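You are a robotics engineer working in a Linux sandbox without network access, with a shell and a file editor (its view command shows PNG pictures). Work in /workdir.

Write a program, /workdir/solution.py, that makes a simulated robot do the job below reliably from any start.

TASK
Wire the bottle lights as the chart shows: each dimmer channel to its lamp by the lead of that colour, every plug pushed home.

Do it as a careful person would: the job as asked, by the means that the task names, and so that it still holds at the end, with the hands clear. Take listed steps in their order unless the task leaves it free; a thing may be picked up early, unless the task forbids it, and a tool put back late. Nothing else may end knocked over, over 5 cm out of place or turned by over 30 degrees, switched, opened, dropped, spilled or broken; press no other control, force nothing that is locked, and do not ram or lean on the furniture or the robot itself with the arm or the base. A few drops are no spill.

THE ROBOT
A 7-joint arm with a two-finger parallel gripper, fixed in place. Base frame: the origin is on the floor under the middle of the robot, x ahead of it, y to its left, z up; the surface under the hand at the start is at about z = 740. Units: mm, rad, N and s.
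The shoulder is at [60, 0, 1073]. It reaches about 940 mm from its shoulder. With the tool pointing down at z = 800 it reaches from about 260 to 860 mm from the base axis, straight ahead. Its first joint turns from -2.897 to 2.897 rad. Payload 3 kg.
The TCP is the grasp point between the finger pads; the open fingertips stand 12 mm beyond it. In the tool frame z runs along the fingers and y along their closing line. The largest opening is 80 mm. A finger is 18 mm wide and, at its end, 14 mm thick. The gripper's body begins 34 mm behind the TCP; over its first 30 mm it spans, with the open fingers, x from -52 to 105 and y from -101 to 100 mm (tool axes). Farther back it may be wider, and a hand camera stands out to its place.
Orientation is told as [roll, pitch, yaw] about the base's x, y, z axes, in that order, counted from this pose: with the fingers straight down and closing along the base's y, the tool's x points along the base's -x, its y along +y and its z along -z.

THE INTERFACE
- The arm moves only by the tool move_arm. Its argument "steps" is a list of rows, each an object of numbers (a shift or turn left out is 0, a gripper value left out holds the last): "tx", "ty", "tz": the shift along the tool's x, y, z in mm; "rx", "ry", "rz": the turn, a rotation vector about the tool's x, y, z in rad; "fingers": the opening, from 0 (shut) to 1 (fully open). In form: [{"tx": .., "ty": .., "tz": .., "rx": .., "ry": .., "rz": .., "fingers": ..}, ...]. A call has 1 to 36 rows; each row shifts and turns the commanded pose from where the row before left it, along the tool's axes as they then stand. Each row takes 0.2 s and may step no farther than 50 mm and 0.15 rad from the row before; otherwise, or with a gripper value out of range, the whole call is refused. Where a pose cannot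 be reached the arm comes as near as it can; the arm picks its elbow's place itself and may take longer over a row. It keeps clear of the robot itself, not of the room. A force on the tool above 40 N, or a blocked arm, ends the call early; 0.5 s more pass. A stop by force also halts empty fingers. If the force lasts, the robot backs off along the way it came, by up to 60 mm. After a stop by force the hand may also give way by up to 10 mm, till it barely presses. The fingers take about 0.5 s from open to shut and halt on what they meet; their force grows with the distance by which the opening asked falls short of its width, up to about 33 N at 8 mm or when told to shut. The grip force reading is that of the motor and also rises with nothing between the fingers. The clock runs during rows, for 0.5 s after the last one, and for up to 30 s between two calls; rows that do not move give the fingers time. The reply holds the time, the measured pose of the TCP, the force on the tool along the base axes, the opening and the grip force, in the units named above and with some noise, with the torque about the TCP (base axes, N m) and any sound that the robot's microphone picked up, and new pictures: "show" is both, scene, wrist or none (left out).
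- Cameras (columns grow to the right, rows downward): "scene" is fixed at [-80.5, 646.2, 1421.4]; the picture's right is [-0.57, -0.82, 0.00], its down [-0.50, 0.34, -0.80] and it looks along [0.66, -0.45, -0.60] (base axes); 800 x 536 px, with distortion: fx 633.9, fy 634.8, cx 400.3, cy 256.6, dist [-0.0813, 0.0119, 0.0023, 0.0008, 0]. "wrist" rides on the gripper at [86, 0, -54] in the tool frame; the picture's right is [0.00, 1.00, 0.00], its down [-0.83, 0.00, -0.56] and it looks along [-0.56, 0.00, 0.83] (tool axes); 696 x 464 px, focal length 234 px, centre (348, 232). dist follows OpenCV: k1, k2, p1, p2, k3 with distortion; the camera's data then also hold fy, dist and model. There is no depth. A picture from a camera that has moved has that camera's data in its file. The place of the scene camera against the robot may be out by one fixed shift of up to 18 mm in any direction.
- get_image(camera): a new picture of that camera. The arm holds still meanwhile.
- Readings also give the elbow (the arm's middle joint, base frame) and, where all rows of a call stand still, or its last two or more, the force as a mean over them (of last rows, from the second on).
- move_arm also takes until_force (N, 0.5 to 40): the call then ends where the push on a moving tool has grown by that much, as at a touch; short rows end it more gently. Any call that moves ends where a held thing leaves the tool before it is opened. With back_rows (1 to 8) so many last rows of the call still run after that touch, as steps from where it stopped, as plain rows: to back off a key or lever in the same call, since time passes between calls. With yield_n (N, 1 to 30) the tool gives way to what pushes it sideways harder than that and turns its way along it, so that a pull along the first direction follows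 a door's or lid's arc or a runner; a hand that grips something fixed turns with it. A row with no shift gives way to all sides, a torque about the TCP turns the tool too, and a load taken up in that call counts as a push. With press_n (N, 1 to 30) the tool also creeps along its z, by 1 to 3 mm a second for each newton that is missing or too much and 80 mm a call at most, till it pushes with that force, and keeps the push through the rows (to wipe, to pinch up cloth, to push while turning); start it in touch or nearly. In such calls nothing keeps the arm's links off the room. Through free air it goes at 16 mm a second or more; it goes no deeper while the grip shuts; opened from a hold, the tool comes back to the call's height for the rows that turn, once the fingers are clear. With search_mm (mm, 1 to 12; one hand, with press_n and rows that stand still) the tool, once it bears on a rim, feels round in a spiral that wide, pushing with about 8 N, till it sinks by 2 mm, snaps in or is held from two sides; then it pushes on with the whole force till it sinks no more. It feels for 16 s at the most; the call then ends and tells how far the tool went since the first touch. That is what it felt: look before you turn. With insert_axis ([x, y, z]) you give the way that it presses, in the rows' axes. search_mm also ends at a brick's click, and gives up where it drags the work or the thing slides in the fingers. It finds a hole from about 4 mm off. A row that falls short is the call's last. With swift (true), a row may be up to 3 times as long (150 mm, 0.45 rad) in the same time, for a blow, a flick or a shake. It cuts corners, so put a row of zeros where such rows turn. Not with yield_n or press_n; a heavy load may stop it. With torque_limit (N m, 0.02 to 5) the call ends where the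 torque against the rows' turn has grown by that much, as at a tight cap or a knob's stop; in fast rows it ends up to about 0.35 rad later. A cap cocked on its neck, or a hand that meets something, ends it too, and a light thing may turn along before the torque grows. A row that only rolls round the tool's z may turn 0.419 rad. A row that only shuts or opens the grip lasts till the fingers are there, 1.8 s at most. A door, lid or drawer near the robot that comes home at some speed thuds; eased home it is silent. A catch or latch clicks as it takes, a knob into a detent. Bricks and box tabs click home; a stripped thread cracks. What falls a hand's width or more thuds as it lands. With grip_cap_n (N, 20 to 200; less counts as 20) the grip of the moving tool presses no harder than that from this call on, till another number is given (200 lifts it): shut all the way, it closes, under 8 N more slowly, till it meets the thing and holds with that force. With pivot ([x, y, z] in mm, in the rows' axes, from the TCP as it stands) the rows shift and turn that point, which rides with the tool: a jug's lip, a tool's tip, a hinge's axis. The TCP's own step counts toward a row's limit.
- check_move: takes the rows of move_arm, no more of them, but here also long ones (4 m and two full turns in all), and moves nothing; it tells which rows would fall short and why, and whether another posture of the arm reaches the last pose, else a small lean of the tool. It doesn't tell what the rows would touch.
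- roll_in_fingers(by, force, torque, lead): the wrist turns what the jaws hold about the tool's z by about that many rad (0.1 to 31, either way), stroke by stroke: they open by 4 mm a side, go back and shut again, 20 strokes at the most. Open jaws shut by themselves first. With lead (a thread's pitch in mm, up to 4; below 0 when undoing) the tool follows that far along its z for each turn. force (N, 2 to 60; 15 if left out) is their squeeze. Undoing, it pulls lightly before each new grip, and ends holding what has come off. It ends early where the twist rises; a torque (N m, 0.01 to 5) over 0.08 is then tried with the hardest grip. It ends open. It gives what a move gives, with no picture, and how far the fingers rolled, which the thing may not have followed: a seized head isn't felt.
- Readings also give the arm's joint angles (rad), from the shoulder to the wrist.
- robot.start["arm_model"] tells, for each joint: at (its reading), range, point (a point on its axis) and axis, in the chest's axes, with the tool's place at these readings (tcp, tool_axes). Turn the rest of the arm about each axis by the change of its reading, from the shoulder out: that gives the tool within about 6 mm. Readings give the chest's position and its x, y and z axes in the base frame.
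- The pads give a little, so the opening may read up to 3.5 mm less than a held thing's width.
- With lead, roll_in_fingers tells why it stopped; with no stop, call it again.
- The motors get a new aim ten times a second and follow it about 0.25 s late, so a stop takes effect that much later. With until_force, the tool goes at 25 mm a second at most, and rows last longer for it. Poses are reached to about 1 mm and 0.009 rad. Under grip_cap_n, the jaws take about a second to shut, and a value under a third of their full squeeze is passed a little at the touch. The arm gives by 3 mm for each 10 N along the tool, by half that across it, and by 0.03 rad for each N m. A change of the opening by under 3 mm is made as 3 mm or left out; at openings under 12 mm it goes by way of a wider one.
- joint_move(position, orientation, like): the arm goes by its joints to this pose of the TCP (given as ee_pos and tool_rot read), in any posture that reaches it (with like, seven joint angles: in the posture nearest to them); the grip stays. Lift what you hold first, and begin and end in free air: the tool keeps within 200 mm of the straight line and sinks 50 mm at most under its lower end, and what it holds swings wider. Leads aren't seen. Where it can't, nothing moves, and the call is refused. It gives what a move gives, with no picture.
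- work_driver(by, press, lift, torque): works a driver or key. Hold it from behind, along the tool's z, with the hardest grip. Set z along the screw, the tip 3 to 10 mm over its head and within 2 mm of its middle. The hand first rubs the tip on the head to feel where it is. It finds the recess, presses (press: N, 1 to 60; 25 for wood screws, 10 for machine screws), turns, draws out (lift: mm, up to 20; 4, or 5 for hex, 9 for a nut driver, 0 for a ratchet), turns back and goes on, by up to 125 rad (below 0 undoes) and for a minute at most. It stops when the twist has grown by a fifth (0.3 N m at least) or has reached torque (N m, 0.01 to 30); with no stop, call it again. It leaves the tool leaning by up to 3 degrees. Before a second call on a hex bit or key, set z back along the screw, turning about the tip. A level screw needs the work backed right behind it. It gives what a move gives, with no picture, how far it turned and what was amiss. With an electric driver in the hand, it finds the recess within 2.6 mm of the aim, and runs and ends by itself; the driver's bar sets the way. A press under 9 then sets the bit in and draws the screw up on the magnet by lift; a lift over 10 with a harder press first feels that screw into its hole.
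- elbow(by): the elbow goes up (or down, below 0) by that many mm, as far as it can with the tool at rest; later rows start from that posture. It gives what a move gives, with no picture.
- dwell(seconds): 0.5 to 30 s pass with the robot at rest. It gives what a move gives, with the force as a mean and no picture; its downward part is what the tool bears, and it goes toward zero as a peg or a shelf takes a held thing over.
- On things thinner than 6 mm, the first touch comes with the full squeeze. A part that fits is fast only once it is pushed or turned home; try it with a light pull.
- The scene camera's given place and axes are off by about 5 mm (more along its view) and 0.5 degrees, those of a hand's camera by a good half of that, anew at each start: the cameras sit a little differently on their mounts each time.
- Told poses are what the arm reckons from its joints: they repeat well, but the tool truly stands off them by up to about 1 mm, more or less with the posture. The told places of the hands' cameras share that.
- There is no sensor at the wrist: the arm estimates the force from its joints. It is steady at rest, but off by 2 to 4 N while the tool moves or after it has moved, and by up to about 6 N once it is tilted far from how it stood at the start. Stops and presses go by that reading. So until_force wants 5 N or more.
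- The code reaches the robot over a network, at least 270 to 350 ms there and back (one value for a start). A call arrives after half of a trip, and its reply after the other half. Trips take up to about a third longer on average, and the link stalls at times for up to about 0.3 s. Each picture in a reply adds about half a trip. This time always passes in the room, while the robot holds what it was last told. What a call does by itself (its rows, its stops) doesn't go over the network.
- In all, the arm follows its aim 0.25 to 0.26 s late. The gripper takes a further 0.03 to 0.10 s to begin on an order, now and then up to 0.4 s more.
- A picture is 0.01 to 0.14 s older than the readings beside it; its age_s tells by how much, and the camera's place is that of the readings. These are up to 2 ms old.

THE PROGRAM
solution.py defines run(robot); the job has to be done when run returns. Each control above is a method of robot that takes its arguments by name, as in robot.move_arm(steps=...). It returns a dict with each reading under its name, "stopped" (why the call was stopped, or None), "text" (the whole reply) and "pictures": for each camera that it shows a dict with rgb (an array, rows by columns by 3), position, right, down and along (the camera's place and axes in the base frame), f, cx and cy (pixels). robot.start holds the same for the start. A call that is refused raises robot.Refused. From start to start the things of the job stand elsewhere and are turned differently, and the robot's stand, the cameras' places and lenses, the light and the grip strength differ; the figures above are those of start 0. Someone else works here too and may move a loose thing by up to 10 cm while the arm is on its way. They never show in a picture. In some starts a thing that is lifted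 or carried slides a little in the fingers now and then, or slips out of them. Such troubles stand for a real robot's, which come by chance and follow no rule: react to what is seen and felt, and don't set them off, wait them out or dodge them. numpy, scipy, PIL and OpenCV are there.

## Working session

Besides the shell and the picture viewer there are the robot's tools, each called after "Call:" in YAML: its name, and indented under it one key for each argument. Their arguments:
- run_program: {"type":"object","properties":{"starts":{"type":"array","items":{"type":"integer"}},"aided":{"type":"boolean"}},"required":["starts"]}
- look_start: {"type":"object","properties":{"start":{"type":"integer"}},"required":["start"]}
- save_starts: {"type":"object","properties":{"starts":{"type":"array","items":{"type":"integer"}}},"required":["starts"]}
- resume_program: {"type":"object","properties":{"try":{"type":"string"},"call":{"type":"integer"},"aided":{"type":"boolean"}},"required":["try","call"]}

Start 0 reads:
time_s: 0.0
ee_pos: [502.5, 27.9, 1040.8]
tool_rot: [0.0, 0.0, 0.0]
wrist_force: [0.0, 0.0, 0.0]
ft_torque: [0.0, 0.0, 0.0]
finger_gap: 80.0
grasp_force: 0.0
joint angles: [0.042, -0.278, 0.019, 2.456, 0.007, 0.962, 0.058]
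elbow: [53.0, 1.0, 1400.3]
chest position: [0.1, -0.0, 1073.0]
chest axes: [[1.0, 0.0004, 0.0], [-0.0004, 1.0, 0.0], [0.0, 0.0, 1.0]]
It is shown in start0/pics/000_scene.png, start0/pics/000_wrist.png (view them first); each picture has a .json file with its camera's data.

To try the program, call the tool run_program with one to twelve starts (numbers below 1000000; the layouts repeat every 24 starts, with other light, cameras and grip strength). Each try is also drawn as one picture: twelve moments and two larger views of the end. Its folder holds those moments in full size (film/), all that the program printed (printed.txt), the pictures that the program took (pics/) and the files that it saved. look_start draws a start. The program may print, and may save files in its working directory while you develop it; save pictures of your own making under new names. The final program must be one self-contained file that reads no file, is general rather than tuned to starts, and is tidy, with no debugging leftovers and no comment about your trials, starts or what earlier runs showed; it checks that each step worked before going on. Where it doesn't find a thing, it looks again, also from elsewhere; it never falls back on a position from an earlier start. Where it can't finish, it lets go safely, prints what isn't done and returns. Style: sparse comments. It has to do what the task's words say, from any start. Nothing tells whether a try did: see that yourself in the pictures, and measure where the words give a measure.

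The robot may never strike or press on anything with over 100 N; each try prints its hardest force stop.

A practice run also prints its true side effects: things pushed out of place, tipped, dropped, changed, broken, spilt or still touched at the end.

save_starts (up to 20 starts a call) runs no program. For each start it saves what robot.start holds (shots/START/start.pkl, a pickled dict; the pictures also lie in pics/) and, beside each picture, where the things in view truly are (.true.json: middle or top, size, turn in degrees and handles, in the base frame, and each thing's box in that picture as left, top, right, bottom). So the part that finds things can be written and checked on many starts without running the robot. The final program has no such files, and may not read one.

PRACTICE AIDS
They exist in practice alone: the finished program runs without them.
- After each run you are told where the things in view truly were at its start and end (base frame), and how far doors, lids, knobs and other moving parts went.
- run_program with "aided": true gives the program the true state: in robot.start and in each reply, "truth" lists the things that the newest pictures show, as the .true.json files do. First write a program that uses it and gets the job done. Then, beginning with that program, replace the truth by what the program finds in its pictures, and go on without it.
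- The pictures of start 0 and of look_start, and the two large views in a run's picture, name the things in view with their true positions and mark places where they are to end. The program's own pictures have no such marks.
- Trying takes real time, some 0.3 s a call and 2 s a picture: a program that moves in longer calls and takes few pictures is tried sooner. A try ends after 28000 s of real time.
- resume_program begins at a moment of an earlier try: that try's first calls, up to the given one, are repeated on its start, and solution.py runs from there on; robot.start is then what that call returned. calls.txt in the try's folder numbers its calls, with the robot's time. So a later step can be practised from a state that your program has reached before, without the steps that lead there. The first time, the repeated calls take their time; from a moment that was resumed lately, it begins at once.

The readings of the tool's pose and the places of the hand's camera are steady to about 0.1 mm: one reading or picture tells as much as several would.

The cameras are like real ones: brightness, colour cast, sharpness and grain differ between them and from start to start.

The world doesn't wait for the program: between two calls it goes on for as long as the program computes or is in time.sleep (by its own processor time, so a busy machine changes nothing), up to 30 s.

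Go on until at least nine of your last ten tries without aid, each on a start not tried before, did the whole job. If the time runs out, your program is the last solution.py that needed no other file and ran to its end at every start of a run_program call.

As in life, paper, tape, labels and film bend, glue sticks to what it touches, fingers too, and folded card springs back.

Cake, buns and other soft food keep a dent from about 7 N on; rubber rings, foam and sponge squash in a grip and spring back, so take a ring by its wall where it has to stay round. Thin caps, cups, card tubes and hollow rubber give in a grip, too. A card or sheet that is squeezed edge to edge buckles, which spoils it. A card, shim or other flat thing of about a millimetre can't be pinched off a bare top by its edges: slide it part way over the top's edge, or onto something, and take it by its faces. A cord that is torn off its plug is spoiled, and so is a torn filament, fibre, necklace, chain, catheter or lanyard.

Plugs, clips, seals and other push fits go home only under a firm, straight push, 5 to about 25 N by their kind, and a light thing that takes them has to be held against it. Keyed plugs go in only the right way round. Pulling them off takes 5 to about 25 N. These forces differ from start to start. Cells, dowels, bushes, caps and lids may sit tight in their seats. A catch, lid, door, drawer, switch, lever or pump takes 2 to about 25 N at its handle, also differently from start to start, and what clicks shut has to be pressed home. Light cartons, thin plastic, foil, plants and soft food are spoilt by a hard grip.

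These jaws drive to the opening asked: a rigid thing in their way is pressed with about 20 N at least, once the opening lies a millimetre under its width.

```bash
cd /workdir; ls -laR . | head -50; cat start0/pics/*.json; nproc; free -g; python3 -V
```

```text
.:
total 16
drwxr-xr-x  4 agent agent 4096 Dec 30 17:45 .
drwxr-xr-x 22 root  root  4096 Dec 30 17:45 ..
drwxr-xr-x  2 agent agent 4096 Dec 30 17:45 pics
drwxr-xr-x  3 agent agent 4096 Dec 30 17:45 start0

./pics:
total 8
drwxr-xr-x 2 agent agent 4096 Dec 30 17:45 .
drwxr-xr-x 4 agent agent 4096 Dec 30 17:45 ..

./start0:
total 12
drwxr-xr-x 3 agent agent 4096 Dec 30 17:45 .
drwxr-xr-x 4 agent agent 4096 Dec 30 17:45 ..
drwxr-xr-x 2 agent agent 4096 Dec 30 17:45 pics

./start0/pics:
total 1096
drwxr-xr-x 2 agent agent   4096 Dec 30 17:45 .
drwxr-xr-x 3 agent agent   4096 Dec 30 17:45 ..
-rw-r--r-- 1 agent agent    275 Jan  1  1970 000_scene.json
-rw-r--r-- 1 agent agent 656300 Jan  1  1970 000_scene.png
-rw-r--r-- 1 agent agent    193 Jan  1  1970 000_wrist.json
-rw-r--r-- 1 agent agent 445664 Jan  1  1970 000_wrist.png
{"position": [-80.5, 646.2, 1421.4], "right": [-0.5655, -0.8248, 0.0], "down": [-0.4968, 0.3406, -0.7983], "along": [0.6584, -0.4514, -0.6023], "f": 633.9, "cx": 400.3, "cy": 256.6, "fy": 634.8, "dist": [-0.0813, 0.0119, 0.0023, 0.0008, 0], "model": "radial", "age_s": 0.029}{"position": [416.5, 28.3, 1094.8], "right": [-0.0001, 1.0, 0.0006], "down": [0.8267, -0.0004, 0.5626], "along": [0.5626, 0.0005, -0.8267], "f": 233.8, "cx": 348.0, "cy": 232.0, "age_s": 0.029}2
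               total        used        free      shared  buff/cache   available
Mem:               3           0           3           0           0           3
Swap:              0           0           0
Python 3.13.15
```

View /workdir/start0/pics/000_scene.png

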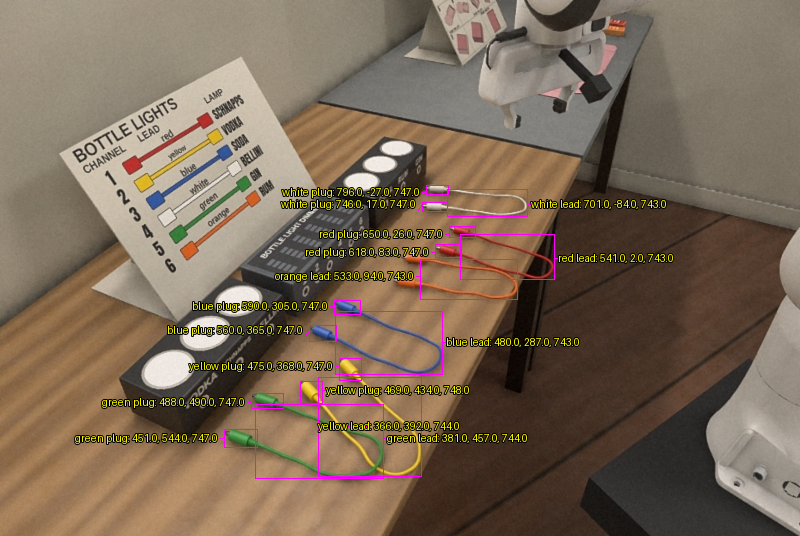

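View /workdir/start0/pics/000_wrist.png

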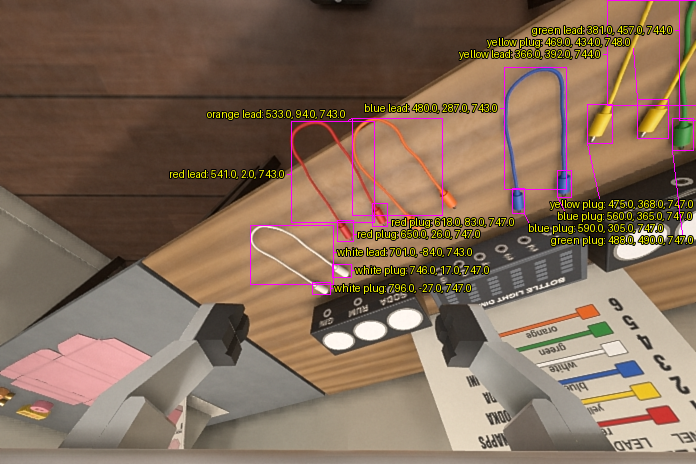

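Call:
save_starts:
  starts: [0,1,2,3,4,5,6,7,8,9,10,11]

```text
shots/0: start.pkl, pics/000_scene.true.json, pics/000_wrist.true.json
shots/1: start.pkl, pics/000_scene.true.json, pics/000_wrist.true.json
shots/2: start.pkl, pics/000_scene.true.json, pics/000_wrist.true.json
shots/3: start.pkl, pics/000_scene.true.json, pics/000_wrist.true.json
shots/4: start.pkl, pics/000_scene.true.json, pics/000_wrist.true.json
shots/5: start.pkl, pics/000_scene.true.json, pics/000_wrist.true.json
shots/6: start.pkl, pics/000_scene.true.json, pics/000_wrist.true.json
shots/7: start.pkl, pics/000_scene.true.json, pics/000_wrist.true.json
shots/8: start.pkl, pics/000_scene.true.json, pics/000_wrist.true.json
shots/9: start.pkl, pics/000_scene.true.json, pics/000_wrist.true.json
shots/10: start.pkl, pics/000_scene.true.json, pics/000_wrist.true.json
shots/11: start.pkl, pics/000_scene.true.json, pics/000_wrist.true.json
```

Call:
look_start:
  start: 1

```text
time_s: 0.0
ee_pos: [414.4, -29.3, 1079.7]
tool_rot: [0.0, 0.0, 0.0]
wrist_force: [0.0, 0.0, 0.0]
ft_torque: [0.0, 0.0, 0.0]
finger_gap: 80.0
grasp_force: 0.1
joint angles: [-0.068, -0.613, -0.012, 2.634, -0.009, 1.121, -0.075]
elbow: [-53.8, 7.0, 1379.0]
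chest position: [-0.2, -0.1, 1072.9]
chest axes: [[1.0, 0.0004, 0.0], [-0.0004, 1.0, 0.0], [0.0, 0.0, 1.0]]
pictures: runs/002_start1/pics/000_scene.png, runs/002_start1/pics/000_wrist.png
```

```bash
cd /workdir; ls -R shots/0; cat shots/0/pics/000_scene.true.json; echo; cat shots/0/pics/000_wrist.true.json; echo; python3 -c "
import pickle
d=pickle.load(open('shots/0/start.pkl','rb'))
for k,v in d.items():
    if k!='pictures': print(k,v)
for k,v in d['pictures'].items(): print(k,{a:(b if a!='rgb' else b.shape) for a,b in v.items()})
"; pip list 2>/dev/null; fc-list | head
```

```text
shots/0:
pics
start.pkl

shots/0/pics:
000_scene.json
000_scene.png
000_scene.true.json
000_wrist.json
000_wrist.png
000_wrist.true.json
{"time_s": 0.0, "things": [{"name": "red lead", "centre": [541.0, 2.0, 743.0], "corners": [[476.0, -7.0, 741.0], [494.0, -50.0, 741.0], [631.0, 15.0, 747.0], [599.0, 72.0, 747.0]], "top_z": 747.0, "box": [460, 234, 554, 279]}, {"name": "red plug", "centre": [618.0, 83.0, 747.0], "size": [15.0, 15.0, 48.0], "yaw": -61.0, "tilt": 90, "foot_top_z": [740.0, 755.0], "box": [435, 244, 461, 257]}, {"name": "red plug", "centre": [650.0, 26.0, 747.0], "size": [15.0, 15.0, 48.0], "yaw": -61.0, "tilt": 90, "foot_top_z": [740.0, 755.0], "box": [449, 226, 475, 237]}, {"name": "yellow lead", "centre": [366.0, 392.0, 744.0], "corners": [[301.0, 411.0, 742.0], [305.0, 367.0, 742.0], [453.0, 366.0, 747.0], [447.0, 432.0, 749.0]], "top_z": 749.0, "box": [318, 377, 421, 476]}, {"name": "yellow plug", "centre": [469.0, 434.0, 748.0], "size": [15.0, 15.0, 48.0], "yaw": -85.0, "tilt": 88, "foot_top_z": [740.0, 756.0], "box": [300, 381, 322, 403]}, {"name": "yellow plug", "centre": [475.0, 368.0, 747.0], "size": [15.0, 15.0, 48.0], "yaw": -85.0, "tilt": 90, "foot_top_z": [740.0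, 755.0], "box": [339, 358, 361, 380]}, {"name": "blue lead", "centre": [480.0, 287.0, 743.0], "corners": [[416.0, 281.0, 742.0], [435.0, 237.0, 742.0], [570.0, 296.0, 747.0], [541.0, 355.0, 747.0]], "top_z": 747.0, "box": [335, 311, 442, 374]}, {"name": "blue plug", "centre": [560.0, 365.0, 747.0], "size": [15.0, 15.0, 48.0], "yaw": -64.0, "tilt": 90, "foot_top_z": [740.0, 755.0], "box": [309, 325, 336, 341]}, {"name": "blue plug", "centre": [590.0, 305.0, 747.0], "size": [15.0, 15.0, 48.0], "yaw": -64.0, "tilt": 90, "foot_top_z": [740.0, 755.0], "box": [334, 300, 360, 314]}, {"name": "white lead", "centre": [701.0, -84.0, 743.0], "corners": [[644.0, -119.0, 742.0], [678.0, -148.0, 742.0], [782.0, -43.0, 747.0], [732.0, 1.0, 747.0]], "top_z": 747.0, "box": [447, 189, 527, 216]}, {"name": "white plug", "centre": [746.0, 17.0, 747.0], "size": [15.0, 15.0, 48.0], "yaw": -41.0, "tilt": 90, "foot_top_z": [740.0, 755.0], "box": [422, 202, 447, 211]}, {"name": "white plug", "centre": [796.0, -27.0, 747.0], "size": [15.0, 15.0, 48.0], "yaw": -41.0, "tilt": 90, "foot_top_z": [740.0, 755.0], "box": [426, 185, 448, 194]}, {"name": "green lead", "centre": [381.0, 457.0, 744.0], "corners": [[318.0, 437.0, 746.0], [344.0, 401.0, 744.0], [470.0, 478.0, 747.0], [433.0, 532.0, 747.0]], "top_z": 747.0, "box": [255, 404, 383, 478]}, {"name": "green plug", "centre": [451.0, 544.0, 747.0], "size": [15.0, 15.0, 48.0], "yaw": -55.0, "tilt": 90, "foot_top_z": [740.0, 755.0], "box": [224, 429, 257, 447]}, {"name": "green plug", "centre": [488.0, 490.0, 747.0], "size": [15.0, 15.0, 48.0], "yaw": -56.0, "tilt": 90, "foot_top_z": [739.0, 756.0], "box": [251, 393, 283, 408]}, {"name": "orange lead", "centre": [533.0, 94.0, 743.0], "corners": [[471.0, 69.0, 742.0], [505.0, 38.0, 742.0], [617.0, 129.0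, 747.0], [571.0, 177.0, 747.0]], "top_z": 747.0, "box": [420, 259, 517, 299]}]}
{"time_s": 0.0, "things": [{"name": "red lead", "centre": [541.0, 2.0, 743.0], "corners": [[476.0, -7.0, 741.0], [494.0, -50.0, 741.0], [631.0, 15.0, 747.0], [599.0, 72.0, 747.0]], "top_z": 747.0, "box": [291, 121, 374, 222]}, {"name": "red plug", "centre": [618.0, 83.0, 747.0], "size": [15.0, 15.0, 48.0], "yaw": -61.0, "tilt": 90, "foot_top_z": [740.0, 755.0], "box": [372, 203, 387, 226]}, {"name": "red plug", "centre": [650.0, 26.0, 747.0], "size": [15.0, 15.0, 48.0], "yaw": -61.0, "tilt": 90, "foot_top_z": [740.0, 755.0], "box": [337, 220, 353, 241]}, {"name": "yellow lead", "centre": [366.0, 392.0, 744.0], "corners": [[301.0, 411.0, 742.0], [305.0, 367.0, 742.0], [453.0, 366.0, 747.0], [447.0, 432.0, 749.0]], "top_z": 749.0, "box": [607, 0, 696, 105]}, {"name": "yellow plug", "centre": [469.0, 434.0, 748.0], "size": [15.0, 15.0, 48.0], "yaw": -85.0, "tilt": 88, "foot_top_z": [740.0, 756.0], "box": [637, 99, 668, 138]}, {"name": "yellow plug", "centre": [475.0, 368.0, 747.0], "size": [15.0, 15.0, 48.0], "yaw": -85.0, "tilt": 90, "foot_top_z": [740.0, 755.0], "box": [587, 104, 612, 143]}, {"name": "blue lead", "centre": [480.0, 287.0, 743.0], "corners": [[416.0, 281.0, 742.0], [435.0, 237.0, 742.0], [570.0, 296.0, 747.0], [541.0, 355.0, 747.0]], "top_z": 747.0, "box": [504, 67, 566, 189]}, {"name": "blue plug", "centre": [560.0, 365.0, 747.0], "size": [15.0, 15.0, 48.0], "yaw": -64.0, "tilt": 90, "foot_top_z": [740.0, 755.0], "box": [557, 170, 571, 197]}, {"name": "blue plug", "centre": [590.0, 305.0, 747.0], "size": [15.0, 15.0, 48.0], "yaw": -64.0, "tilt": 90, "foot_top_z": [740.0, 755.0], "box": [512, 188, 524, 213]}, {"name": "white lead", "centre": [701.0, -84.0, 743.0], "corners": [[644.0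, -119.0, 742.0], [678.0, -148.0, 742.0], [782.0, -43.0, 747.0], [732.0, 1.0, 747.0]], "top_z": 747.0, "box": [250, 225, 333, 284]}, {"name": "white plug", "centre": [746.0, 17.0, 747.0], "size": [15.0, 15.0, 48.0], "yaw": -41.0, "tilt": 90, "foot_top_z": [740.0, 755.0], "box": [332, 264, 351, 277]}, {"name": "white plug", "centre": [796.0, -27.0, 747.0], "size": [15.0, 15.0, 48.0], "yaw": -41.0, "tilt": 90, "foot_top_z": [740.0, 755.0], "box": [312, 282, 330, 294]}, {"name": "green lead", "centre": [381.0, 457.0, 744.0], "corners": [[318.0, 437.0, 746.0], [344.0, 401.0, 744.0], [470.0, 478.0, 747.0], [433.0, 532.0, 747.0]], "top_z": 747.0, "box": [679, 0, 696, 120]}, {"name": "green plug", "centre": [451.0, 544.0, 747.0], "size": [15.0, 15.0, 48.0], "yaw": -55.0, "tilt": 90, "foot_top_z": [740.0, 755.0]}, {"name": "green plug", "centre": [488.0, 490.0, 747.0], "size": [15.0, 15.0, 48.0], "yaw": -56.0, "tilt": 90, "foot_top_z": [739.0, 756.0], "box": [672, 118, 693, 150]}, {"name": "orange lead", "centre": [533.0, 94.0, 743.0], "corners": [[471.0, 69.0, 742.0], [505.0, 38.0, 742.0], [617.0, 129.0, 747.0], [571.0, 177.0, 747.0]], "top_z": 747.0, "box": [352, 118, 442, 215]}]}
stopped None
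text time_s: 0.0
ee_pos: [502.5, 27.9, 1040.8]
tool_rot: [0.0, 0.0, 0.0]
wrist_force: [0.0, 0.0, 0.0]
ft_torque: [0.0, 0.0, 0.0]
finger_gap: 80.0
grasp_force: 0.0
joint angles: [0.042, -0.278, 0.019, 2.456, 0.007, 0.962, 0.058]
elbow: [53.0, 1.0, 1400.3]
chest position: [0.1, -0.0, 1073.0]
chest axes: [[1.0, 0.0004, 0.0], [-0.0004, 1.0, 0.0], [0.0, 0.0, 1.0]]
time_s 0.0
ee_pos [502.5, 27.9, 1040.8]
tool_rot [0.0, 0.0, 0.0]
wrist_force [0.0, 0.0, 0.0]
ft_torque [0.0, 0.0, 0.0]
finger_gap 80.0
grasp_force 0.0
joint angles [0.042, -0.278, 0.019, 2.456, 0.007, 0.962, 0.058]
elbow [53.0, 1.0, 1400.3]
chest position [0.1, -0.0, 1073.0]
chest axes [[1.0, 0.0004, 0.0], [-0.0004, 1.0, 0.0], [0.0, 0.0, 1.0]]
arm_model {'at': [0.04224, -0.27663, 0.01955, 2.45533, 0.00628, 0.96237, 0.0576], 'range': [[-2.86234, 2.86234], [-1.72788, 1.72788], [-2.86234, 2.86234], [0.10472, 3.03687], [-2.86234, 2.86234], [-0.57596, 3.12414], [-3.64774, 2.07694]], 'point': [[60.0, 0.0, 0.0], [60.0, 0.0, 0.0], [-26.2, -3.6, 304.0], [53.0, 1.3, 326.5], [414.7, 22.6, 174.9], [414.7, 22.6, 174.9], [502.6, 27.7, 68.0]], 'axis': [[0.0, 0.0, 1.0], [-0.0422, 0.9991, 0.0], [-0.2729, -0.0115, 0.962], [-0.061, 0.9981, -0.0053], [0.8195, 0.0471, -0.5711], [-0.0575, 0.9984, -0.0002], [0.0005, -0.0002, -1.0]], 'slides': [False, False, False, False, False, False, False], 'tcp': [502.6, 27.7, -32.0], 'tool_axes': [[-1.0, 0.0001, -0.0005], [0.0001, 1.0, -0.0002], [0.0005, -0.0002, -1.0]]}
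scene {'position': array([ -80.5,  646.2, 1421.4]), 'right': array([-0.5655, -0.8248,  0.    ]), 'down': array([-0.4968,  0.3406, -0.7983]), 'along': array([ 0.6584, -0.4514, -0.6023]), 'f': 633.9, 'cx': 400.3, 'cy': 256.6, 'fy': 634.8, 'dist': array([-0.0813,  0.0119,  0.0023,  0.0008,  0.    ]), 'model': 'radial', 'age_s': 0.029, 'rgb': (536, 800, 3)}
wrist {'position': array([ 416.5,   28.3, 1094.8]), 'right': array([-1.e-04,  1.e+00,  6.e-04]), 'down': array([ 8.267e-01, -4.000e-04,  5.626e-01]), 'along': array([ 5.626e-01,  5.000e-04, -8.267e-01]), 'f': 233.8, 'cx': 348.0, 'cy': 232.0, 'age_s': 0.029, 'rgb': (464, 696, 3)}bash: fc-list: command not found
```

Call:
save_starts:
  starts: [12,13,14,15,16,17,18,19,20,21,22,23,24,25,26,27,48,49]

```text
shots/12: start.pkl, pics/000_scene.true.json, pics/000_wrist.true.json
shots/13: start.pkl, pics/000_scene.true.json, pics/000_wrist.true.json
shots/14: start.pkl, pics/000_scene.true.json, pics/000_wrist.true.json
shots/15: start.pkl, pics/000_scene.true.json, pics/000_wrist.true.json
shots/16: start.pkl, pics/000_scene.true.json, pics/000_wrist.true.json
shots/17: start.pkl, pics/000_scene.true.json, pics/000_wrist.true.json
shots/18: start.pkl, pics/000_scene.true.json, pics/000_wrist.true.json
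shots/19: start.pkl, pics/000_scene.true.json, pics/000_wrist.true.json
shots/20: start.pkl, pics/000_scene.true.json, pics/000_wrist.true.json
shots/21: start.pkl, pics/000_scene.true.json, pics/000_wrist.true.json
shots/22: start.pkl, pics/000_scene.true.json, pics/000_wrist.true.json
shots/23: start.pkl, pics/000_scene.true.json, pics/000_wrist.true.json
shots/24: start.pkl, pics/000_scene.true.json, pics/000_wrist.true.json
shots/25: start.pkl, pics/000_scene.true.json, pics/000_wrist.true.json
shots/26: start.pkl, pics/000_scene.true.json, pics/000_wrist.true.json
shots/27: start.pkl, pics/000_scene.true.json, pics/000_wrist.true.json
shots/48: start.pkl, pics/000_scene.true.json, pics/000_wrist.true.json
shots/49: start.pkl, pics/000_scene.true.json, pics/000_wrist.true.json
```

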